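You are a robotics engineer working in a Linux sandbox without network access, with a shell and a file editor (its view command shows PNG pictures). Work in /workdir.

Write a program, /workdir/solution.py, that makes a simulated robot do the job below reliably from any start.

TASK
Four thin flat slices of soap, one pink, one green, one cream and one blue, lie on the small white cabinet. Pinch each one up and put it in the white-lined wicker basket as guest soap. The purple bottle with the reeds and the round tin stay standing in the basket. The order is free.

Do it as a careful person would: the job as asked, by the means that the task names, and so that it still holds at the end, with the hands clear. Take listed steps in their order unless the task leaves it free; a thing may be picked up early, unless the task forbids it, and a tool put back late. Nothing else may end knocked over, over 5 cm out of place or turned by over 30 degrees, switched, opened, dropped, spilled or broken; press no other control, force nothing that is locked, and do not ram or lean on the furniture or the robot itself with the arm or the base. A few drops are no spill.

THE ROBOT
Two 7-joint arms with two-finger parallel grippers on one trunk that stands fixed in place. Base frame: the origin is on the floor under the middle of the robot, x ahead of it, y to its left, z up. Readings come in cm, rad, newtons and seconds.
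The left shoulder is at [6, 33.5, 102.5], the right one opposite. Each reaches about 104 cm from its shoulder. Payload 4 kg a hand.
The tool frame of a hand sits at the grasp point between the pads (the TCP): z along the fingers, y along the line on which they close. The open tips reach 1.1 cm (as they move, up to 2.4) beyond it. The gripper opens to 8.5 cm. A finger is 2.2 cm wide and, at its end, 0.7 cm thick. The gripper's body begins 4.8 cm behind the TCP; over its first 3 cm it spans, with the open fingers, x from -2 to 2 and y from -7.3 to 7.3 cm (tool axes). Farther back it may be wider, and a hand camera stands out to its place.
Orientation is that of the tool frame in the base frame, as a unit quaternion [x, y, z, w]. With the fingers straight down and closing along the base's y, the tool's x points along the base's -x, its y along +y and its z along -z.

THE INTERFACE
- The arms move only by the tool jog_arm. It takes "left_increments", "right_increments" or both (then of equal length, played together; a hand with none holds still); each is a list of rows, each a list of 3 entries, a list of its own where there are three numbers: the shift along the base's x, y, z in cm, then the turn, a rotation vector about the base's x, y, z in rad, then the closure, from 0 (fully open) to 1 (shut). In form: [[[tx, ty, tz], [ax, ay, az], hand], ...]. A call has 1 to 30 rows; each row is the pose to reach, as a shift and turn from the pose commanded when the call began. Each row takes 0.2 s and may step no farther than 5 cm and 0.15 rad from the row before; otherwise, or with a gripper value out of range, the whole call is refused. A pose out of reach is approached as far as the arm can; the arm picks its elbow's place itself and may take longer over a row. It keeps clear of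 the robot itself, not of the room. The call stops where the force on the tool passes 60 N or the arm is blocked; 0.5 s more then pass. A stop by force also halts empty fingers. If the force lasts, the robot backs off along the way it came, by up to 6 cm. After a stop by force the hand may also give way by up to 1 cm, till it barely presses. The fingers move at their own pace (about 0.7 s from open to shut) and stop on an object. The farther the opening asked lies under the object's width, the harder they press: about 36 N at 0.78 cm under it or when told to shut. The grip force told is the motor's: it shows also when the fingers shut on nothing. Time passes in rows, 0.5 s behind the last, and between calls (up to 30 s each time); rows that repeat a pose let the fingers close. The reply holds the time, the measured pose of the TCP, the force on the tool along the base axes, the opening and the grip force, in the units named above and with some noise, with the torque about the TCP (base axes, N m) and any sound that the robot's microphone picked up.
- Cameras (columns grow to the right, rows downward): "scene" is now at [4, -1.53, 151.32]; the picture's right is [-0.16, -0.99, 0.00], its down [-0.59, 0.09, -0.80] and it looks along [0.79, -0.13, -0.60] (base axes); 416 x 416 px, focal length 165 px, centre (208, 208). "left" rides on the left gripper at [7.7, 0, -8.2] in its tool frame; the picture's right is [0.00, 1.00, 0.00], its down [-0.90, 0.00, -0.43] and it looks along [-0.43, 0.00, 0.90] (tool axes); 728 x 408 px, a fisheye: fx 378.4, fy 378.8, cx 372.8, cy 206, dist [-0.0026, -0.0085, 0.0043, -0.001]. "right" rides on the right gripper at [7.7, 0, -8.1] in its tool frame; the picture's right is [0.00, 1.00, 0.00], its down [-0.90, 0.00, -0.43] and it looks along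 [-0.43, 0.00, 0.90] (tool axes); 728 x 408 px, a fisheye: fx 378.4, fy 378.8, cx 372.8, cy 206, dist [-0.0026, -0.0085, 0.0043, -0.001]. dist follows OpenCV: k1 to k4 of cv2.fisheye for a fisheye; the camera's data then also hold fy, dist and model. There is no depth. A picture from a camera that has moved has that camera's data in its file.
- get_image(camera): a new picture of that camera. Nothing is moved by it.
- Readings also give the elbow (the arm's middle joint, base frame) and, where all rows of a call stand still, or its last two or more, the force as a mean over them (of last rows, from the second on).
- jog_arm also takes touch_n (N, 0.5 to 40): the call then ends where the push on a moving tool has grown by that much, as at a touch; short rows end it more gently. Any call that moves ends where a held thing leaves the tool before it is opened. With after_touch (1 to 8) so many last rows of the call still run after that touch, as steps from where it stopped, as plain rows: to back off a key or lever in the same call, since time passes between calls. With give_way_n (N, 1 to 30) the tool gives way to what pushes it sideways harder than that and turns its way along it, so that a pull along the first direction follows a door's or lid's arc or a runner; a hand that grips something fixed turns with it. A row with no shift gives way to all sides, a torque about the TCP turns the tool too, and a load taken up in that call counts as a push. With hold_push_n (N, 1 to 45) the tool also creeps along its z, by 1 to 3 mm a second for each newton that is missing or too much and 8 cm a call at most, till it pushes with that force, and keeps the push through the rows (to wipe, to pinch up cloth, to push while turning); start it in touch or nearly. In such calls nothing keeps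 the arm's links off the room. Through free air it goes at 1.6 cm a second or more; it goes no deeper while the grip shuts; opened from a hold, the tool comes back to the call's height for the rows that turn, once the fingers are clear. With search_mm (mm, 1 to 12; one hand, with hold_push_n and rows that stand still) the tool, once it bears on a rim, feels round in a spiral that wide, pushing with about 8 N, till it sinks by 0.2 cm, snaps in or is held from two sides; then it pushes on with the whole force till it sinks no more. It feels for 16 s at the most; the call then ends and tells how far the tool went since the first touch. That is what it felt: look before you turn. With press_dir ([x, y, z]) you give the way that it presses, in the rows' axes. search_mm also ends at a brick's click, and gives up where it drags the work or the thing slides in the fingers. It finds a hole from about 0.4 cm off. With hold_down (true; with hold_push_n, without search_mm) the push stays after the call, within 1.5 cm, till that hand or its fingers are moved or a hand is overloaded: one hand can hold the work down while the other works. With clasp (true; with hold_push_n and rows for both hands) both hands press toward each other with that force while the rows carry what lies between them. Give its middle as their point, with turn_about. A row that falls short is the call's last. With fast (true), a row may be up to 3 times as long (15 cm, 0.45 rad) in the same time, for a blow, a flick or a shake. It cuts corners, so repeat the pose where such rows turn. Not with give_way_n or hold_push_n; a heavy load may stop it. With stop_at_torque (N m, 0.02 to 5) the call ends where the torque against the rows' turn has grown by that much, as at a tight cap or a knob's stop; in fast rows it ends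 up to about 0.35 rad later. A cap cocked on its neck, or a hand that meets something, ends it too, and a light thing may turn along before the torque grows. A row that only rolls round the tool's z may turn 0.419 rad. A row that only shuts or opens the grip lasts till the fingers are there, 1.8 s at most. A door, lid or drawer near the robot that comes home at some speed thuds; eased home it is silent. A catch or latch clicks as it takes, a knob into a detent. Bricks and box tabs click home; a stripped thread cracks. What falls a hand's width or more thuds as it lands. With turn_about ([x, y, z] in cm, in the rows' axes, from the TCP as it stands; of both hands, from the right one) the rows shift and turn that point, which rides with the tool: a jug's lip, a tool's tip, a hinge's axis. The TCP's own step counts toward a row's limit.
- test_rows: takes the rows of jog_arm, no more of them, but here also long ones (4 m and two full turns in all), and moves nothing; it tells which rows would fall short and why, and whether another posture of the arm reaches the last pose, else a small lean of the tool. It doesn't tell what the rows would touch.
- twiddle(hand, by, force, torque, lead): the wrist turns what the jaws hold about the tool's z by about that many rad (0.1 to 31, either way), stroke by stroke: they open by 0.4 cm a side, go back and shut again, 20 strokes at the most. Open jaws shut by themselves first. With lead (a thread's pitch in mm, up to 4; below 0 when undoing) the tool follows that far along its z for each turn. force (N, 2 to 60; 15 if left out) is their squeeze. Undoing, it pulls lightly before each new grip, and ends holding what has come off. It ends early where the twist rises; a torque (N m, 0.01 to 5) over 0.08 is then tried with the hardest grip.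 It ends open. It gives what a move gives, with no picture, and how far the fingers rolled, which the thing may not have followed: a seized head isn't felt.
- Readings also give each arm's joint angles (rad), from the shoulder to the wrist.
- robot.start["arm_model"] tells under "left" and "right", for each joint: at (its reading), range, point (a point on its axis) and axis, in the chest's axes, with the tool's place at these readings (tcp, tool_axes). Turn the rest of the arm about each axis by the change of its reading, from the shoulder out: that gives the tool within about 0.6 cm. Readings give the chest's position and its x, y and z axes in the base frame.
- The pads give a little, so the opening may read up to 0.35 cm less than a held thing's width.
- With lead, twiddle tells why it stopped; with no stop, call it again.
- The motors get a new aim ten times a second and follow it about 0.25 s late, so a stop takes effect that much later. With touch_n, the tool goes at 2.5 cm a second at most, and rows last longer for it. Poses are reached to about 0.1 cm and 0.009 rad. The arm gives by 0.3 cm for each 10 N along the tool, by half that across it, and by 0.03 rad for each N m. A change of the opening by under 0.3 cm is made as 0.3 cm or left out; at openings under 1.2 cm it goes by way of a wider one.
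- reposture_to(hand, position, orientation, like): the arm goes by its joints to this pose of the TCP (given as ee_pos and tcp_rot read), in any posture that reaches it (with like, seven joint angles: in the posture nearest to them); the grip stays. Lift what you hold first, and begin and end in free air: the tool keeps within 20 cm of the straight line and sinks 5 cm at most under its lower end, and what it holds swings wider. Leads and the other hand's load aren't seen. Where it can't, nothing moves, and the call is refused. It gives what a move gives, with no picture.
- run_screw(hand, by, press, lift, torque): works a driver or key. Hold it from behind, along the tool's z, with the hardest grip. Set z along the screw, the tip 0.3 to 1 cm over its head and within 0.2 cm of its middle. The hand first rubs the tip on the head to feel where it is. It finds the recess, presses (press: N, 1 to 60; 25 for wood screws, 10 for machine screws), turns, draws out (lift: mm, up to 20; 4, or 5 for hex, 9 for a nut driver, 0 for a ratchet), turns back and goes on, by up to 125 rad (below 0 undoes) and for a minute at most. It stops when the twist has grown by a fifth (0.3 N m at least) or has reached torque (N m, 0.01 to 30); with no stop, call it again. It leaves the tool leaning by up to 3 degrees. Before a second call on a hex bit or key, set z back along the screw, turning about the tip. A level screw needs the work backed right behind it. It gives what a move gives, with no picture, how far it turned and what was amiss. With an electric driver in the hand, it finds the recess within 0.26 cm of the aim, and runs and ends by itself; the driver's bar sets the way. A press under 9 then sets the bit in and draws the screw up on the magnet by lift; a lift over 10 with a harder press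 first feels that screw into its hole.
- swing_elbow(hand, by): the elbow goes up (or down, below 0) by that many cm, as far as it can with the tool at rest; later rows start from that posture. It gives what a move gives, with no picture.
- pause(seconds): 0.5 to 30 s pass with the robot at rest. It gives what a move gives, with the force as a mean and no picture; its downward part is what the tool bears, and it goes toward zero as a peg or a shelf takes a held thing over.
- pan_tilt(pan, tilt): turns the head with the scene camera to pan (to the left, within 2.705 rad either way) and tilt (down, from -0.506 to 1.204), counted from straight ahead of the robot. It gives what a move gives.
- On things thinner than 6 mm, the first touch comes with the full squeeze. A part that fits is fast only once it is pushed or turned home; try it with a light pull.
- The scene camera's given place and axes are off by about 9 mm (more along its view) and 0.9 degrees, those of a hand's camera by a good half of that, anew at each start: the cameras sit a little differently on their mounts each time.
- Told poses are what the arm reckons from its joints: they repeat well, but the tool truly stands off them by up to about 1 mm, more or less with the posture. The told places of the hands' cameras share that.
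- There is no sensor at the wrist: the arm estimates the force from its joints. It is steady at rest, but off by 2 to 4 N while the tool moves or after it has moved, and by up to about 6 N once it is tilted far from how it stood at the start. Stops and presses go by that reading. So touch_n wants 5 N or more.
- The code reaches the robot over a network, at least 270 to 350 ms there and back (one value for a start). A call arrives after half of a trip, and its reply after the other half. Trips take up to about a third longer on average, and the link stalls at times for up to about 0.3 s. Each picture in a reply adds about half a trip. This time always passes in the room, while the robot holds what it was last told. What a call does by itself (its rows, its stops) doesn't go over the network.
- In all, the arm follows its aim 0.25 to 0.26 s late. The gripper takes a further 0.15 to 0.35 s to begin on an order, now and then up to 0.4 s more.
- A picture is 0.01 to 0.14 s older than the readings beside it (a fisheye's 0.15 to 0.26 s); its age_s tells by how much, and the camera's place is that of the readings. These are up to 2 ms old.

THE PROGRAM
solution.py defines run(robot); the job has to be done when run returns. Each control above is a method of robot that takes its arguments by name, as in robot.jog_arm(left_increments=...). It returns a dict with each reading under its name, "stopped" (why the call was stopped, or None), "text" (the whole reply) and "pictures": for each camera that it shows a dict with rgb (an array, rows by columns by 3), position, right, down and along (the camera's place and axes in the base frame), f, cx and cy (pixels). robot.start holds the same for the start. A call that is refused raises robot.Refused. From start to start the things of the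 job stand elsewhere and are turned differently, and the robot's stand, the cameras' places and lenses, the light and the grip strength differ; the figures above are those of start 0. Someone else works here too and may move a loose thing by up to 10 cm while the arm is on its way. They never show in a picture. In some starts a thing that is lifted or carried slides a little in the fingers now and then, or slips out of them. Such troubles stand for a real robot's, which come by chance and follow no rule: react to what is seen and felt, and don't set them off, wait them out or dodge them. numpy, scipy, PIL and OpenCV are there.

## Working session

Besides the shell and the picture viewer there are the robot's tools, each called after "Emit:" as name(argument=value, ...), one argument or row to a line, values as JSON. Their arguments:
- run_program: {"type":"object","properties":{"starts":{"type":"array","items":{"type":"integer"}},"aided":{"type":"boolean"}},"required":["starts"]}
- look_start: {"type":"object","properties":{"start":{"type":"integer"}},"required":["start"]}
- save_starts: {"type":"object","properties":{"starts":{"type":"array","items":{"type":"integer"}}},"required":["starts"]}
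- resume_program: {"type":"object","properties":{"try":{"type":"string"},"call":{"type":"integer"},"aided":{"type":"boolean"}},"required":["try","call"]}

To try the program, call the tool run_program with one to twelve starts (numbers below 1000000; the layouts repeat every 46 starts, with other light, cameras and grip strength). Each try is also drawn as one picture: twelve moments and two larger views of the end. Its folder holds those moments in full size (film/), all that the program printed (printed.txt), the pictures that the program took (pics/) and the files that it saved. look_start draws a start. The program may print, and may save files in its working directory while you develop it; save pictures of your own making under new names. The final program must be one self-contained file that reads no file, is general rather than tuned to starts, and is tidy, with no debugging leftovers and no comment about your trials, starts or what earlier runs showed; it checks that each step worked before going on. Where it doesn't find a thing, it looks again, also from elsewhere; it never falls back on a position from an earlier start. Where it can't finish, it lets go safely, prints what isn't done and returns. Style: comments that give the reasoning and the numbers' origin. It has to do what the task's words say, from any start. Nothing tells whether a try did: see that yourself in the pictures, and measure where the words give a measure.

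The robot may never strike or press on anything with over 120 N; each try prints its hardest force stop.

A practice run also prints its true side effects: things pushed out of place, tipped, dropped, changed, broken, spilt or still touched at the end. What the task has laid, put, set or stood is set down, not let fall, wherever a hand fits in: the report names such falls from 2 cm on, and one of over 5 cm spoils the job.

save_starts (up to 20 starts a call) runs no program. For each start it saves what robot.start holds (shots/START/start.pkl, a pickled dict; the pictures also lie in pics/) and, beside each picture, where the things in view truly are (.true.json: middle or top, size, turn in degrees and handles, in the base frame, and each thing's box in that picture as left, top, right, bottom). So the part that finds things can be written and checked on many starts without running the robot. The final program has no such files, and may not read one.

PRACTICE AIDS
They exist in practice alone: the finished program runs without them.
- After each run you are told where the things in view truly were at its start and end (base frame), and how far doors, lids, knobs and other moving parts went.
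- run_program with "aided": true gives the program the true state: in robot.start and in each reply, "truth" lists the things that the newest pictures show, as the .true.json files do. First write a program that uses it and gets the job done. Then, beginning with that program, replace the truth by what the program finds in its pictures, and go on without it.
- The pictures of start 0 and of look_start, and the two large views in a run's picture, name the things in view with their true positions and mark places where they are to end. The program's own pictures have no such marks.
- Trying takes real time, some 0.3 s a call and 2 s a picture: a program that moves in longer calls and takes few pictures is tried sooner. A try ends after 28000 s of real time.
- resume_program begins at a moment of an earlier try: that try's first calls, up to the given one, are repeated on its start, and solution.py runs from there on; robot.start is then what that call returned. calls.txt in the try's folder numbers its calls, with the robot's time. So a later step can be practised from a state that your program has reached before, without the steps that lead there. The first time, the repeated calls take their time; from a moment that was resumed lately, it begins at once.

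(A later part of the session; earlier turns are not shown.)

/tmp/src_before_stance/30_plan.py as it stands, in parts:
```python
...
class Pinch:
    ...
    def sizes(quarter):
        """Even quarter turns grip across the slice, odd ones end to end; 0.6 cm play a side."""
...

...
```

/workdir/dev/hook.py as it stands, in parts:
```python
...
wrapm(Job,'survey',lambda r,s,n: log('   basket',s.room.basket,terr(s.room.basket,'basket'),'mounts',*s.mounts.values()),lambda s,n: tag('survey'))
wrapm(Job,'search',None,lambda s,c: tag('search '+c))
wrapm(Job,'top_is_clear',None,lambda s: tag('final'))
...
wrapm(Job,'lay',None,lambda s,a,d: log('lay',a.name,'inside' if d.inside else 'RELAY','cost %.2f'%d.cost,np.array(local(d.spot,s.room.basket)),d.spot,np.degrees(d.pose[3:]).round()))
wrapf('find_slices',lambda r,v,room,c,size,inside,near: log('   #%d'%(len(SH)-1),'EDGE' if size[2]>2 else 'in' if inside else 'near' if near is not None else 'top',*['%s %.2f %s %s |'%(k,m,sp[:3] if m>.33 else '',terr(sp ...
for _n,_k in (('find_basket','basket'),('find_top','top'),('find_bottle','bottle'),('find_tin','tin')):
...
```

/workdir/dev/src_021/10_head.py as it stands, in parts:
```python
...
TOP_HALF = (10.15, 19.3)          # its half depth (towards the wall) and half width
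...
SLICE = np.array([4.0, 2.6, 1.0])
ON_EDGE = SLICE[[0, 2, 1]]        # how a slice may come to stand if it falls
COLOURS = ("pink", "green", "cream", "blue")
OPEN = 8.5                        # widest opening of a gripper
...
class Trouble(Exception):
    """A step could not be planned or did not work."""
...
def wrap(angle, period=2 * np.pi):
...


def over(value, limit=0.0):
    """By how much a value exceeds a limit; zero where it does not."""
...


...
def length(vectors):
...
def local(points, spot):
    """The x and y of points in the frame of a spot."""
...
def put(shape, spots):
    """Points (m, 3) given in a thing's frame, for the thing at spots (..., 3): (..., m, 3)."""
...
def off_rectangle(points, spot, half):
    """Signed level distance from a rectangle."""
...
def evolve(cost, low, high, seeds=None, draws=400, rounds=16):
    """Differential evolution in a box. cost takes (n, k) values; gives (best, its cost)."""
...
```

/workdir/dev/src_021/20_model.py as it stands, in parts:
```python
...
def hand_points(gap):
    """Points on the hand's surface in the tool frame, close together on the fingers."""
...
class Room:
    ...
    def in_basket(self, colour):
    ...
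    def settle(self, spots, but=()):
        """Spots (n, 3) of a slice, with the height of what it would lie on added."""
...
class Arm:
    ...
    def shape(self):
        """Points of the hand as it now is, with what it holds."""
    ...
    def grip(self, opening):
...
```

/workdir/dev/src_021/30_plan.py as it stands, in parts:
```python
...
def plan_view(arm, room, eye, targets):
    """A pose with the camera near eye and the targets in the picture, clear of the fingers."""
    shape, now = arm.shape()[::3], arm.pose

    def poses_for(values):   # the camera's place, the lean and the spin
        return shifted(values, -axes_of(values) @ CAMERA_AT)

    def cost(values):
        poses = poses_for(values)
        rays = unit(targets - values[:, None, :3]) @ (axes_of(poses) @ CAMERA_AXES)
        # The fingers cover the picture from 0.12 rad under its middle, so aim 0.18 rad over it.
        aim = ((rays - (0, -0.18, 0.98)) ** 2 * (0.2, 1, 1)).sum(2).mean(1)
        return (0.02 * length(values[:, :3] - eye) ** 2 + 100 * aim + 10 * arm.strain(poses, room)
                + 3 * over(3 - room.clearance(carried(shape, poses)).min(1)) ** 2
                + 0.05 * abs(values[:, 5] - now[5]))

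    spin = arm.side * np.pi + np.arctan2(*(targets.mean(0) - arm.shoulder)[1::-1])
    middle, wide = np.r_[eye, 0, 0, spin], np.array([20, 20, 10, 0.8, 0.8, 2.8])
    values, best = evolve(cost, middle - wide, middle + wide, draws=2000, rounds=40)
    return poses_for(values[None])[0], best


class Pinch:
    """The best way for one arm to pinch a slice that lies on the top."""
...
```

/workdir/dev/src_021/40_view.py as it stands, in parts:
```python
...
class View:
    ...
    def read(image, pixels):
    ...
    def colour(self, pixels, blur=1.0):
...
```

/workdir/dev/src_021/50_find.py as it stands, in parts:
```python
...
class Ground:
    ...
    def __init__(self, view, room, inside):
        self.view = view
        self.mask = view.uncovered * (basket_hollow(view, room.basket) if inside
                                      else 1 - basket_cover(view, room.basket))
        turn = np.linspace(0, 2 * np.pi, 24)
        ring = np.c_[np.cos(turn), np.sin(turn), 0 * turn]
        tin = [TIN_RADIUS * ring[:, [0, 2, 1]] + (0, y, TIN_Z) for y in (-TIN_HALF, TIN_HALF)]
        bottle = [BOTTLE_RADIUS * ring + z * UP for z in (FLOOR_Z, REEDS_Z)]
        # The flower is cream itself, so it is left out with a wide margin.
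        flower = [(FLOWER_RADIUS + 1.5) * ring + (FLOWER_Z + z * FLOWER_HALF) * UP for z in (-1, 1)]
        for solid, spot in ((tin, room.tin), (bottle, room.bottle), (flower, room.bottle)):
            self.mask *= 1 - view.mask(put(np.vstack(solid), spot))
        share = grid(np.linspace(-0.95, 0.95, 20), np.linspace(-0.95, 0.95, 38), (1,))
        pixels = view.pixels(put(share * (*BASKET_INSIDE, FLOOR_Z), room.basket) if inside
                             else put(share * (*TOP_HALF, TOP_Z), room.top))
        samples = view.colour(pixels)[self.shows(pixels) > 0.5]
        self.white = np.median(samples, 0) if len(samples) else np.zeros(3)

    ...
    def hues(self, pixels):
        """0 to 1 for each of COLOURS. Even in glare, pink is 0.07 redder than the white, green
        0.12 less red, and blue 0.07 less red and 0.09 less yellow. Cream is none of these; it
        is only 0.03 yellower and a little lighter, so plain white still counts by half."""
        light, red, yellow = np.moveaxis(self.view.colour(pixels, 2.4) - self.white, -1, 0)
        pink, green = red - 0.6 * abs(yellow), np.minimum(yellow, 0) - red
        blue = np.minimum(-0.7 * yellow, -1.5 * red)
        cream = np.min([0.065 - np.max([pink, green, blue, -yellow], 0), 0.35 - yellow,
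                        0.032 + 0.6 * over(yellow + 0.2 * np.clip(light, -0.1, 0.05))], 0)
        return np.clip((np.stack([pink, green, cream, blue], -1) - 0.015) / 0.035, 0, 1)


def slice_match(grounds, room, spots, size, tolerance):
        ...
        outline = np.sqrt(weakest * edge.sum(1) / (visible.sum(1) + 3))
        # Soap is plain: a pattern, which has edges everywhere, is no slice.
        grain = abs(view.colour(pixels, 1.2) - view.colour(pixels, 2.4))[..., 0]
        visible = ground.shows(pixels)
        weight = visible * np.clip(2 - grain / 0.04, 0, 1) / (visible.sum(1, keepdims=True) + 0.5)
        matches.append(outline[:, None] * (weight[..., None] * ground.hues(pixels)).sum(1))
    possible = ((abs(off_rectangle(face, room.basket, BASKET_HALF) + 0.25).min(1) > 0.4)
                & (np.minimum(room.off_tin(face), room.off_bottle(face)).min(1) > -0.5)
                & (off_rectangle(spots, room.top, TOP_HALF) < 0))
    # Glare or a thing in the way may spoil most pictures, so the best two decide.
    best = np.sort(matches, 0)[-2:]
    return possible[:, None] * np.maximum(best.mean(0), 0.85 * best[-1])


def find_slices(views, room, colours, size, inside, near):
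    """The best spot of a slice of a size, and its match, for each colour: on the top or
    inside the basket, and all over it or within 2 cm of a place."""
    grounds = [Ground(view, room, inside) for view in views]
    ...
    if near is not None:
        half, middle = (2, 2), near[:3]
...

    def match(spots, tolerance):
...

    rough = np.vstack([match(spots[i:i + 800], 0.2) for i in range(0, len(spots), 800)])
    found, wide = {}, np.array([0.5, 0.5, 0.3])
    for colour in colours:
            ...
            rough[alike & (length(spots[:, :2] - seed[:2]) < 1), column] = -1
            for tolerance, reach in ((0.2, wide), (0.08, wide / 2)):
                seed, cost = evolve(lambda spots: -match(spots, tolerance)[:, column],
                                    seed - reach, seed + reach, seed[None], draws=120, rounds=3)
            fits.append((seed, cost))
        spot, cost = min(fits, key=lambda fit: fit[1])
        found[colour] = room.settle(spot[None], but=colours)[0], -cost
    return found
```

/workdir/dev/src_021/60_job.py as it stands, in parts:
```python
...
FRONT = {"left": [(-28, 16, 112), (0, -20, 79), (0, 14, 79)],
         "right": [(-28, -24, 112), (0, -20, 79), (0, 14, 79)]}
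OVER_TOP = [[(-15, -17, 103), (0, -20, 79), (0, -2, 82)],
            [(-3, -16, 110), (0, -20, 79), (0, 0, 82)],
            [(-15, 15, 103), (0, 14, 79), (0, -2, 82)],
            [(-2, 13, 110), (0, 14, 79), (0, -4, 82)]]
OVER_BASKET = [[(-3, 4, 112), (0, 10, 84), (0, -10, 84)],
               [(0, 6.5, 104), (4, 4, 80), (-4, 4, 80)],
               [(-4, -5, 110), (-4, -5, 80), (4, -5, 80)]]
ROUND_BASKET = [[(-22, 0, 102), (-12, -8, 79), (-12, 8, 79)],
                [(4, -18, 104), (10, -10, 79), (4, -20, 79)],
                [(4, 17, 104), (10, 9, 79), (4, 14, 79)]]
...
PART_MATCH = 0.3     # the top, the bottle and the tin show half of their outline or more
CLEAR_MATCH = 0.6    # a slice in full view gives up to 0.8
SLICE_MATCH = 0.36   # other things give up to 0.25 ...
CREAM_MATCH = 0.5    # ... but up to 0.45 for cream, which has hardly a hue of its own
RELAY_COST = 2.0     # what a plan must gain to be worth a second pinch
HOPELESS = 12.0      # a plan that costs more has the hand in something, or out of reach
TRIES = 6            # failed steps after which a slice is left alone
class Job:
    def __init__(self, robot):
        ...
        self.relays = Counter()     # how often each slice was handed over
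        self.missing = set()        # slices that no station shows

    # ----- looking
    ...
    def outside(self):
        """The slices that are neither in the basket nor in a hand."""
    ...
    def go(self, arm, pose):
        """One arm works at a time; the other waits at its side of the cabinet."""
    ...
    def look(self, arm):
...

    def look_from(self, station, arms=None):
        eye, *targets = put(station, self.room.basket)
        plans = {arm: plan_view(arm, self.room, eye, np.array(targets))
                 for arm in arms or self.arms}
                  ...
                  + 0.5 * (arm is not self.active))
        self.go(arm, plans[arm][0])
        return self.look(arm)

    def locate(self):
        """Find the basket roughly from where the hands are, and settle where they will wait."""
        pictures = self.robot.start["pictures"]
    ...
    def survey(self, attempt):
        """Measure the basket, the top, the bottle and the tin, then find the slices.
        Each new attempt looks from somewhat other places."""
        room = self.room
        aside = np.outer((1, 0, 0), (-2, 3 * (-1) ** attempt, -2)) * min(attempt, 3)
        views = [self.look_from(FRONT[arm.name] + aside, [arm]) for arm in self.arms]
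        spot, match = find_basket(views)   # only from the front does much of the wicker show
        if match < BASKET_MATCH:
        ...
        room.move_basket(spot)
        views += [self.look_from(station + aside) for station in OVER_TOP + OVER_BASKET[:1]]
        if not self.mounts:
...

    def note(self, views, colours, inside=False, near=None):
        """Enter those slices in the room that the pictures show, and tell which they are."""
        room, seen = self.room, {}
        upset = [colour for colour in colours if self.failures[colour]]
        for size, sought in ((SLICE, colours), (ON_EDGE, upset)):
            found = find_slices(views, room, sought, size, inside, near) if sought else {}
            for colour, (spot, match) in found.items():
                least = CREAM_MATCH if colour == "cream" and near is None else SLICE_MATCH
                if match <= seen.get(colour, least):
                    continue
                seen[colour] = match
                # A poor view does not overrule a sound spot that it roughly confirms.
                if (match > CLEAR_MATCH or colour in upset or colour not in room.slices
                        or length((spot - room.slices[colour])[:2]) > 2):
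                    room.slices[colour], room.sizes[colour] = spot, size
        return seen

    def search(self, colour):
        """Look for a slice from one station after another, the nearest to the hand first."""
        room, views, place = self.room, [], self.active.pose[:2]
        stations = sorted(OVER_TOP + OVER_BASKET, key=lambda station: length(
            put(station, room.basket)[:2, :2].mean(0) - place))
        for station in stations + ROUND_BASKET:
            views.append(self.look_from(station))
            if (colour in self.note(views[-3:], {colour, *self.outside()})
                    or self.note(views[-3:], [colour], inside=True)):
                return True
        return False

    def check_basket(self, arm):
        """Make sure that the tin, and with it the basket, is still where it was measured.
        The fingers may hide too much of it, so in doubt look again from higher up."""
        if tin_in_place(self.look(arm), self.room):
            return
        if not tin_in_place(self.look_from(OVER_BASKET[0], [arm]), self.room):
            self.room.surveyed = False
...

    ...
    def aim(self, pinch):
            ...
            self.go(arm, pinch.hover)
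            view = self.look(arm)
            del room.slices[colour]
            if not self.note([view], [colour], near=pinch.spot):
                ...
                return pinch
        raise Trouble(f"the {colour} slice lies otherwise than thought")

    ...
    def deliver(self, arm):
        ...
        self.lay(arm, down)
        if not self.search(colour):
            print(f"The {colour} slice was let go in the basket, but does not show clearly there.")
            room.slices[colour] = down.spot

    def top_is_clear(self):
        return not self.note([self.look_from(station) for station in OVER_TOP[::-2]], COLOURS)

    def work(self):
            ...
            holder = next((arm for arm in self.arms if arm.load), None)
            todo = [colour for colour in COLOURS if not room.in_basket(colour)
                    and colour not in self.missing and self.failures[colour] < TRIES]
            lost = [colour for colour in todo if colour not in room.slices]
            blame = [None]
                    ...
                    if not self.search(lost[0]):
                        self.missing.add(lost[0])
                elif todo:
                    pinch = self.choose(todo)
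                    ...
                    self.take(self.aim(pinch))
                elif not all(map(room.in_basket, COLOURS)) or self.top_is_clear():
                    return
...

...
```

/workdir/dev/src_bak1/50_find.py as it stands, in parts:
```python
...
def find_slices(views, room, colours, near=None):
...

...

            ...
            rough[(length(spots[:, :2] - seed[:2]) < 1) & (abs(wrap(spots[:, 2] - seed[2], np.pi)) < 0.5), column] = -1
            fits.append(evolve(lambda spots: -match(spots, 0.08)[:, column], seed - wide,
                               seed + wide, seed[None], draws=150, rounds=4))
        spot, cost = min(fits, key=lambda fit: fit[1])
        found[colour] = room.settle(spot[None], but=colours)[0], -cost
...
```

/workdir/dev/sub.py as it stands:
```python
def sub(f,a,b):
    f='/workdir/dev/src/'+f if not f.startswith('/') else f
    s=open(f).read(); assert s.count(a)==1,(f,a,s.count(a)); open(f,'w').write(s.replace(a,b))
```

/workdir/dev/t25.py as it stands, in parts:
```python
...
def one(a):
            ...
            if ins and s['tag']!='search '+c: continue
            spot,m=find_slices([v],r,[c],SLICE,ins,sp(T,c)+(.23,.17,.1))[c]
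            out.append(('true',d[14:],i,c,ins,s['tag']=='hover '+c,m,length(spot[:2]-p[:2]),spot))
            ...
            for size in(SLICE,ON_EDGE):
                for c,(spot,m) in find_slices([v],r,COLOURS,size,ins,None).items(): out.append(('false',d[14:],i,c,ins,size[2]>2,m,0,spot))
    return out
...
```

View /workdir/pics/m.png

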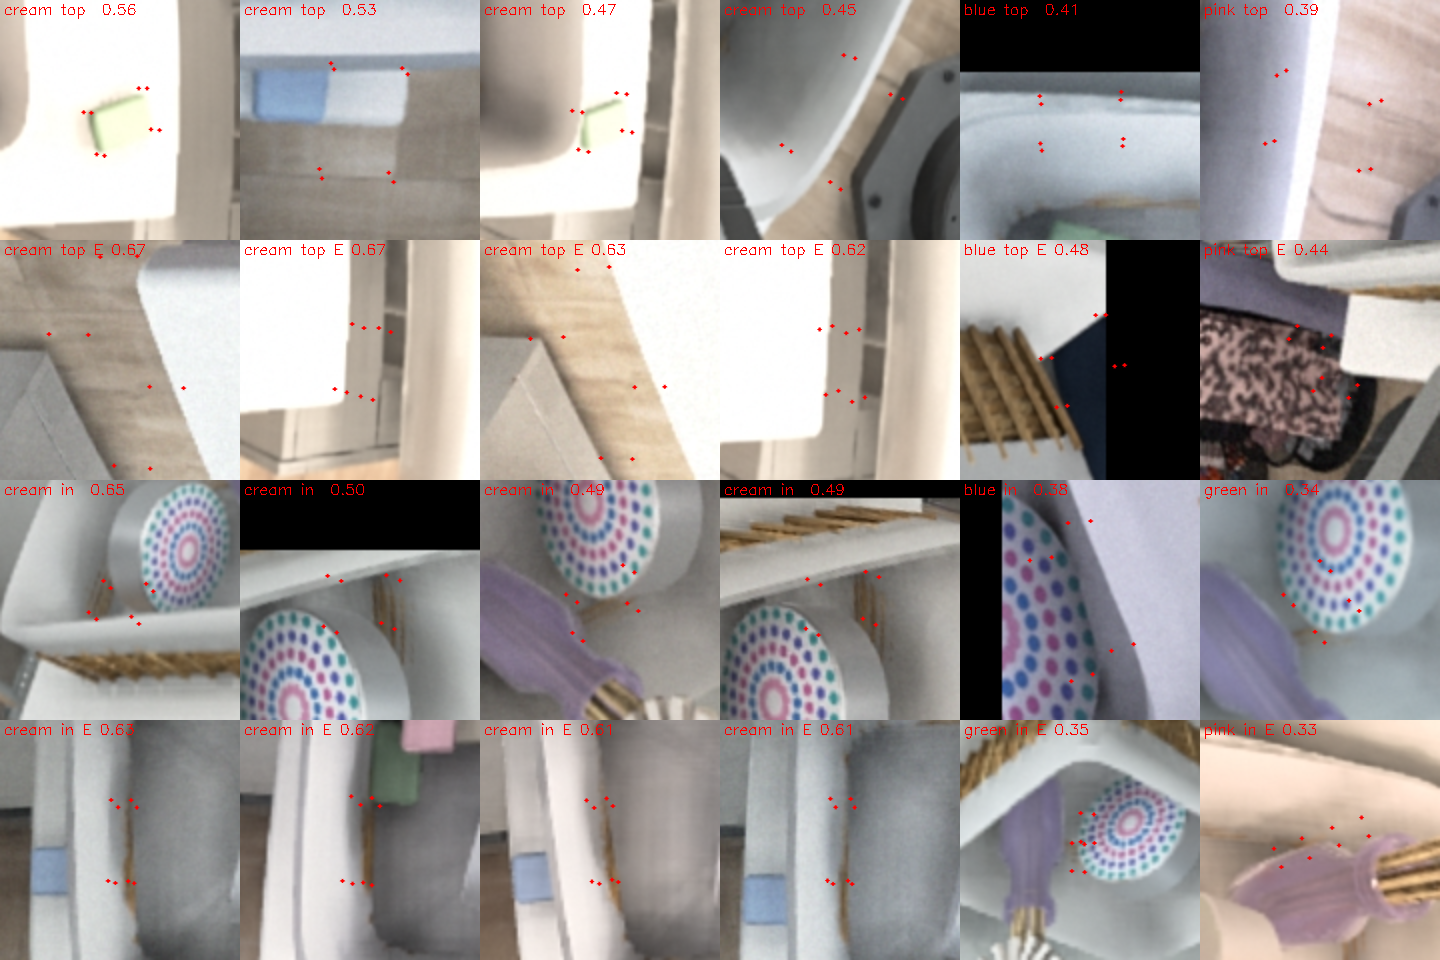

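```bash
cd /workdir/dev && cat > e30.py <<'E'
from sub import sub
F='50_find.py'
sub(F,'''        self.view = view
        self.mask = view.uncovered''','''        self.view, self.inside = view, inside
        self.mask = view.uncovered''')
sub(F,'''        is only 0.03 yellower and a little lighter, so plain white still counts by half."""
        light, red, yellow = np.moveaxis(self.view.colour(pixels, 2.4) - self.white, -1, 0)
        pink, green = red - 0.6 * abs(yellow), np.minimum(yellow, 0) - red
        blue = np.minimum(-0.7 * yellow, -1.5 * red)
        cream = np.min([0.065 - np.max([pink, green, blue, -yellow], 0), 0.35 - yellow,
                        0.032 + 0.6 * over(yellow + 0.2 * np.clip(light, -0.1, 0.05))], 0)
''','''        is only 0.03 yellower than the top, and not at all in glare, so there plain white counts
        by half. It is 0.07 yellower and 0.3 lighter than the basket's shady floor."""
        light, red, yellow = np.moveaxis(self.view.colour(pixels, 2.4) - self.white, -1, 0)
        pink, green = red - 0.6 * abs(yellow), np.minimum(yellow, 0.2 * yellow) - red
        blue = np.minimum(-0.7 * yellow, -1.5 * red)
        tint = 0.6 * over(yellow + 0.2 * np.clip(light, -0.1, 0.05))
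        cream = np.min([0.065 - np.max([pink, green, blue, -yellow], 0), 0.2 - yellow,
                        (0.015 if self.inside else 0.032) + tint,
                        (0.03 if self.inside else 0.08) + 0.15 * light], 0)
''')
sub(F,'''                & (off_rectangle(spots, room.top, TOP_HALF) < 0))''','''                & (off_rectangle(spots, room.top, TOP_HALF) < -0.7))''')
sub(F,'''    found, wide = {}, np.array([0.5, 0.5, 0.3])''','''    found, wide = {}, np.array([0.9, 0.9, 0.3])   # shadows draw the rough match aside''')
sub(F,'''            for tolerance, reach in ((0.2, wide), (0.08, wide / 2)):
                seed, cost = evolve(lambda spots: -match(spots, tolerance)[:, column],
                                    seed - reach, seed + reach, seed[None], draws=120, rounds=3)
            fits.append((seed, cost))
''','''            fits.append(evolve(lambda spots: -match(spots, 0.08)[:, column],
                               seed - wide, seed + wide, seed[None], draws=800, rounds=5))
''')
E
python3 e30.py && ./build.sh hook.py; export OMP_NUM_THREADS=1 OPENBLAS_NUM_THREADS=1; time timeout 570 python3 t25.py ev1.pkl
```

```text
true pink hover 30 [0.47 0.65 0.75 0.79] err [0.16 0.31 0.38] err|clear 0.38
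true pink top 132 [0.06 0.23 0.41 0.76] err [0.22 0.5  2.07] err|clear 0.73
true pink in 22 [0.69 0.76 0.79 0.8 ] err [0.17 0.31 0.36] err|clear 0.36
  false pink top  349 p90 0.07 0.37 017_start438#4 0.30 016_start6#2 0.30 021_start9214#19
  false pink top edge 349 p90 0.10 0.43 017_start438#4 0.33 021_start9225#2 0.31 017_start52#2
  false pink in  349 p90 0.17 0.31 016_start6#5 0.31 021_start9214#29 0.31 021_start9201#19
  false pink in edge 349 p90 0.18 0.32 021_start9229#25 0.32 021_start9201#19 0.31 017_start62#18
true green hover 26 [0.59 0.71 0.77 0.79] err [0.17 0.26 0.42] err|clear 0.42
true green top 135 [0.16 0.48 0.58 0.77] err [0.24 0.54 0.87] err|clear 0.86
true green in 24 [0.73 0.74 0.77 0.79] err [0.16 0.24 0.37] err|clear 0.37
  false green top  349 p90 0.04 0.20 021_start9229#7 0.19 021_start9229#10 0.13 021_start9225#18
  false green top edge 349 p90 0.05 0.21 021_start9229#10 0.19 019_start19#10 0.12 021_start9225#18
  false green in  349 p90 0.14 0.34 021_start9210#2 0.30 017_start533#7 0.29 017_start391#2
  false green in edge 349 p90 0.18 0.35 016_start28#1 0.33 021_start9210#2 0.33 017_start533#7
true cream hover 32 [0.27 0.59 0.66 0.77] err [0.19 0.33 0.56] err|clear 0.56
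true cream top 122 [0.18 0.29 0.38 0.65] err [0.27 0.99 3.41] err|clear 1.00
true cream in 20 [0.45 0.62 0.74 0.79] err [0.17 0.37 0.49] err|clear 0.49
  false cream top  349 p90 0.34 0.45 021_start9229#6 0.44 017_start438#4 0.43 021_start9214#28
  false cream top edge 349 p90 0.36 0.53 021_start9229#6 0.48 021_start9214#28 0.45 021_start9210#20
  false cream in  349 p90 0.25 0.36 017_start438#1 0.34 021_start9225#1 0.33 021_start9229#1
  false cream in edge 349 p90 0.33 0.51 021_start9214#26 0.45 017_start52#23 0.44 021_start9225#20
true blue hover 13 [0.75 0.76 0.76 0.78] err [0.17 0.19 0.26] err|clear 0.26
true blue top 71 [0.1  0.76 0.8  0.81] err [0.2  0.35 0.54] err|clear 0.54
true blue in 25 [0.61 0.78 0.79 0.8 ] err [0.15 0.25 0.31] err|clear 0.31
  false blue top  349 p90 0.12 0.41 021_start9210#13 0.39 021_start9229#10 0.31 021_start9210#25
  false blue top edge 349 p90 0.14 0.44 021_start9210#13 0.44 016_start13#7 0.43 021_start9201#19
  false blue in  349 p90 0.15 0.38 021_start9214#14 0.36 017_start533#10 0.35 021_start9229#10
  false blue in edge 349 p90 0.23 0.38 021_start9214#14 0.33 017_start533#7 0.32 021_start9229#10
real	6m13.322s
user	12m2.608s
sys	0m7.018s
```

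```bash
cd /workdir/dev && cat > e31.py <<'E'
from sub import sub
import re
F='50_find.py'
sub(F,'''def find_slices(views, room, colours, size, inside, near):
    """The best spot of a slice of a size, and its match, for each colour: on the top or
    inside the basket, and all over it or within 2 cm of a place."""''','''Sighting = namedtuple("Sighting", "spot size match")


def find_slices(views, room, colours, size, inside, near):
    """The best sighting of a slice of a size, for each colour: on the top or inside the
    basket, and all over it or within 2 cm of a place."""''')
sub(F,"found[colour] = room.settle(spot[None], but=colours)[0], -cost","found[colour] = Sighting(room.settle(spot[None], but=colours)[0], size, -cost)")
sub('30_plan.py',"    shape, now = arm.shape()[::3], arm.pose\n","    shape, now = np.vstack([arm.shape(), hand_points(OPEN)])[::5], arm.pose\n")
F='60_job.py'
sub(F,'''OVER_TOP = [[(-15, -17, 103), (0, -20, 79), (0, -2, 82)],
            [(-3, -16, 110), (0, -20, 79), (0, 0, 82)],
            [(-15, 15, 103), (0, 14, 79), (0, -2, 82)],
            [(-2, 13, 110), (0, 14, 79), (0, -4, 82)]]''','''OVER_TOP = [[(-15, -17, 103), (-10, -20, 79), (10, -20, 79), (0, 4, 82)],
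            [(-3, -16, 110), (-10, -20, 79), (10, -20, 79), (0, 6, 82)],
            [(-15, 15, 103), (-10, 14, 79), (10, 14, 79), (0, -6, 82)],
            [(-2, 13, 110), (-10, 14, 79), (10, 14, 79), (0, -8, 82)]]''')
sub(F,'''CLEAR_MATCH = 0.6    # a slice in full view gives up to 0.8
SLICE_MATCH = 0.36   # other things give up to 0.25 ...
CREAM_MATCH = 0.5    # ... but up to 0.45 for cream, which has hardly a hue of its own
''','''CLEAR_MATCH = 0.58   # a slice in full view gives about 0.8, things that resemble one up to 0.5
FAINT_MATCH = 0.4    # is worth a closer look, where no station shows anything better
TRACE_MATCH = 0.25   # is left even of cream in glare; it counts only just where one is expected
''')
sub(F,"        self.missing = set()        # slices that no station shows\n","")
sub(F,'''    def look_from(self, station, arms=None):
        eye, *targets = put(station, self.room.basket)
''','''    def look_from(self, station, attempt=0, arms=None):
        """Take a picture at a station; each new attempt does so from a somewhat other place."""
        aside = min(attempt, 3) * np.array([-2, 3 * (-1) ** attempt, -2])
        eye, *targets = put([station[0] + aside, *station[1:]], self.room.basket)
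''')
sub(F,'''        self.go(arm, plans[arm][0])
        return self.look(arm)
''','''        self.go(arm, plans[arm][0])
        if arm.load is None and arm.gap < OPEN - 0.3:
            arm.grip(OPEN)   # open fingers hide least
        return self.look(arm)
''')
sub(F,'''        """Measure the basket, the top, the bottle and the tin, then find the slices.
        Each new attempt looks from somewhat other places."""
        room = self.room
        aside = np.outer((1, 0, 0), (-2, 3 * (-1) ** attempt, -2)) * min(attempt, 3)
        views = [self.look_from(FRONT[arm.name] + aside, [arm]) for arm in self.arms]
''','''        """Measure the basket, the top, the bottle and the tin, then find the slices."""
        room = self.room
        views = [self.look_from(FRONT[arm.name], attempt, [arm]) for arm in self.arms]
''')
sub(F,"self.look_from(station + aside) for","self.look_from(station, attempt) for")
s=open('src/'+F).read()
a,b=s.index("    def note(self"),s.index("    def check_basket(")
s=s[:a]+'''    def note(self, views, colours, inside=False, near=None):
        """The best sighting of each colour. Those that are clear are entered in the room."""
        room, best = self.room, {}
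        upset = [colour for colour in colours if self.failures[colour]]
        for size, sought in ((SLICE, colours), (ON_EDGE, upset)):
            found = find_slices(views, room, sought, size, inside, near) if sought else {}
            for colour, sighting in found.items():
                if colour not in best or sighting.match > best[colour].match:
                    best[colour] = sighting
        for colour, (spot, size, match) in best.items():
            if match > CLEAR_MATCH:
                room.slices[colour], room.sizes[colour] = spot, size
        return best

    def search(self, colour, laid=False):
        """Look for a slice from one station after another, the nearest to the hand first, till
        it shows clearly. One that has just been laid in the basket is sought there alone."""
        room, views, sightings = self.room, [], []
        place = np.array(local(self.active.pose, room.basket))
        stations = OVER_BASKET if laid else OVER_BASKET + OVER_TOP + ROUND_BASKET
        for station in sorted(stations, key=lambda station: length(place - station[0][:2])):
            views.append(self.look_from(station, self.failures[colour]))
            sightings.append(self.note(views[-3:], [colour], inside=True)[colour])
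            if not laid:
                sightings.append(self.note(views[-3:], {colour, *self.outside()})[colour])
            if colour in room.slices:
                return True
        spot, size, match = max(sightings, key=lambda sighting: sighting.match)
        if match > FAINT_MATCH:
            room.slices[colour], room.sizes[colour] = spot, size
        return colour in room.slices

'''+s[b:]
a,b=s.index("            view = self.look(arm)\n            del room.slices[colour]"),s.index('        raise Trouble(f"the {colour} slice lies otherwise')
s=s[:a]+'''            spot, size, match = self.note([self.look(arm)], [colour], near=pinch.spot)[colour]
            spot[2] = pinch.spot[2] + wrap(spot[2] - pinch.spot[2], np.pi)
            unmoved = length((spot - pinch.spot)[:3] * (1, 1, 3)) < 1.0 and size is pinch.size
            if match <= (TRACE_MATCH if unmoved else CLEAR_MATCH):
                if self.failures[colour] >= 2:
                    return pinch   # the searches keep showing it here, so let the grip tell
                del room.slices[colour]
                raise Trouble(f"the {colour} slice does not show where it was")
            if match <= CLEAR_MATCH:   # a faint outline is no more exact than the earlier ones
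                spot = (spot + pinch.spot) / 2
            old, pinch = pinch, Pinch(arm, room, colour, spot, [pinch.quarter])
            if pinch.cost > old.cost + 2:
                break
            if unmoved:
                return pinch
'''+s[b:]
open('src/'+F,'w').write(s)
sub(F,"self.look_from(OVER_BASKET[0], [arm])","self.look_from(OVER_BASKET[0], arms=[arm])")
sub(F,"        if not self.search(colour):\n            print","        if not self.search(colour, laid=True):\n            print")
sub(F,'''        return not self.note([self.look_from(station) for station in OVER_TOP[::-2]], COLOURS)
''','''        self.note([self.look_from(station) for station in OVER_TOP[::-1]], COLOURS)
        return not self.outside()
''')
sub(F,'''            todo = [colour for colour in COLOURS if not room.in_basket(colour)
                    and colour not in self.missing and self.failures[colour] < TRIES]
''','''            todo = [colour for colour in COLOURS
                    if not room.in_basket(colour) and self.failures[colour] < TRIES]
''')
sub(F,"                        self.missing.add(lost[0])\n",'''                        raise Trouble(f"the {lost[0]} slice is nowhere to be seen")\n''')
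sub(F,"elif not all(map(room.in_basket, COLOURS)) or self.top_is_clear():","elif self.outside() or self.top_is_clear():")
E
python3 e31.py && sed -i "s/for k,(sp,m) in r.items()/for k,(sp,_,m) in r.items()/; s/lambda s,c: tag('search '+c)/lambda s,c,**k: tag('search '+c)/" hook.py && sed -i 's/spot,m=find_slices/spot,_,m=find_slices/; s/for c,(spot,m) in find/for c,(spot,_,m) in find/' t25.py && ./build.sh hook.py; awk 'length>100' src/*.py; sed -n '/^def put/,/^def off_rect/p' src/10_head.py; cat drop.py
```

```text
def put(shape, spots):
    """Points (m, 3) given in a thing's frame, for the thing at spots (..., 3): (..., m, 3)."""
    shape, spots = np.asarray(shape, float), np.asarray(spots, float)[..., None, :]
    c, s = np.cos(spots[..., 2]), np.sin(spots[..., 2])
    x = spots[..., 0] + c * shape[..., 0] - s * shape[..., 1]
    y = spots[..., 1] + s * shape[..., 0] + c * shape[..., 1]
    return np.stack([x, y, np.broadcast_to(shape[..., 2], x.shape)], -1)


def both(a, b):
    """Signed distance to a solid bounded at right angles by two surfaces at distances a, b."""
    return np.sqrt(over(a) ** 2 + over(b) ** 2) + np.minimum(np.maximum(a, b), 0.0)


def off_rectangle(points, spot, half):

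# dev only: inject faults to exercise the recovery code
RG=np.random.default_rng(); FAULT=dict(n=0,armed=False)
_take=Job.take
def take(s,p):
    _take(s,p); FAULT['n']+=1
    if FAULT['n'] in (1,3): FAULT['armed']=True
    if FAULT['n']==4:
        a=RG.uniform(0,6.28); d=np.array([1.3*np.cos(a),1.3*np.sin(a),0]); r=s.room
        r.basket=r.basket+d; r.tin=r.tin+d; r.bottle=r.bottle+d; print('INJECT stale basket',d)
Job.take=take
_jog=Arm.jog
def jog(s,poses,**k):
    if FAULT['armed'] and s.load and len(poses)>8:
        FAULT['armed']=False; n=int(RG.integers(1,len(poses))); _jog(s,poses[:n]); o=s.opening
        s.opening=o+1.6; _jog(s,np.repeat(s.pose[None],2,0)); s.opening=o; _jog(s,np.repeat(s.pose[None],2,0))
        print('INJECT drop at',s.pose[:3]); s.reply['stopped']='injected'; return 'injected'
    return _jog(s,poses,**k)
Arm.jog=jog
```

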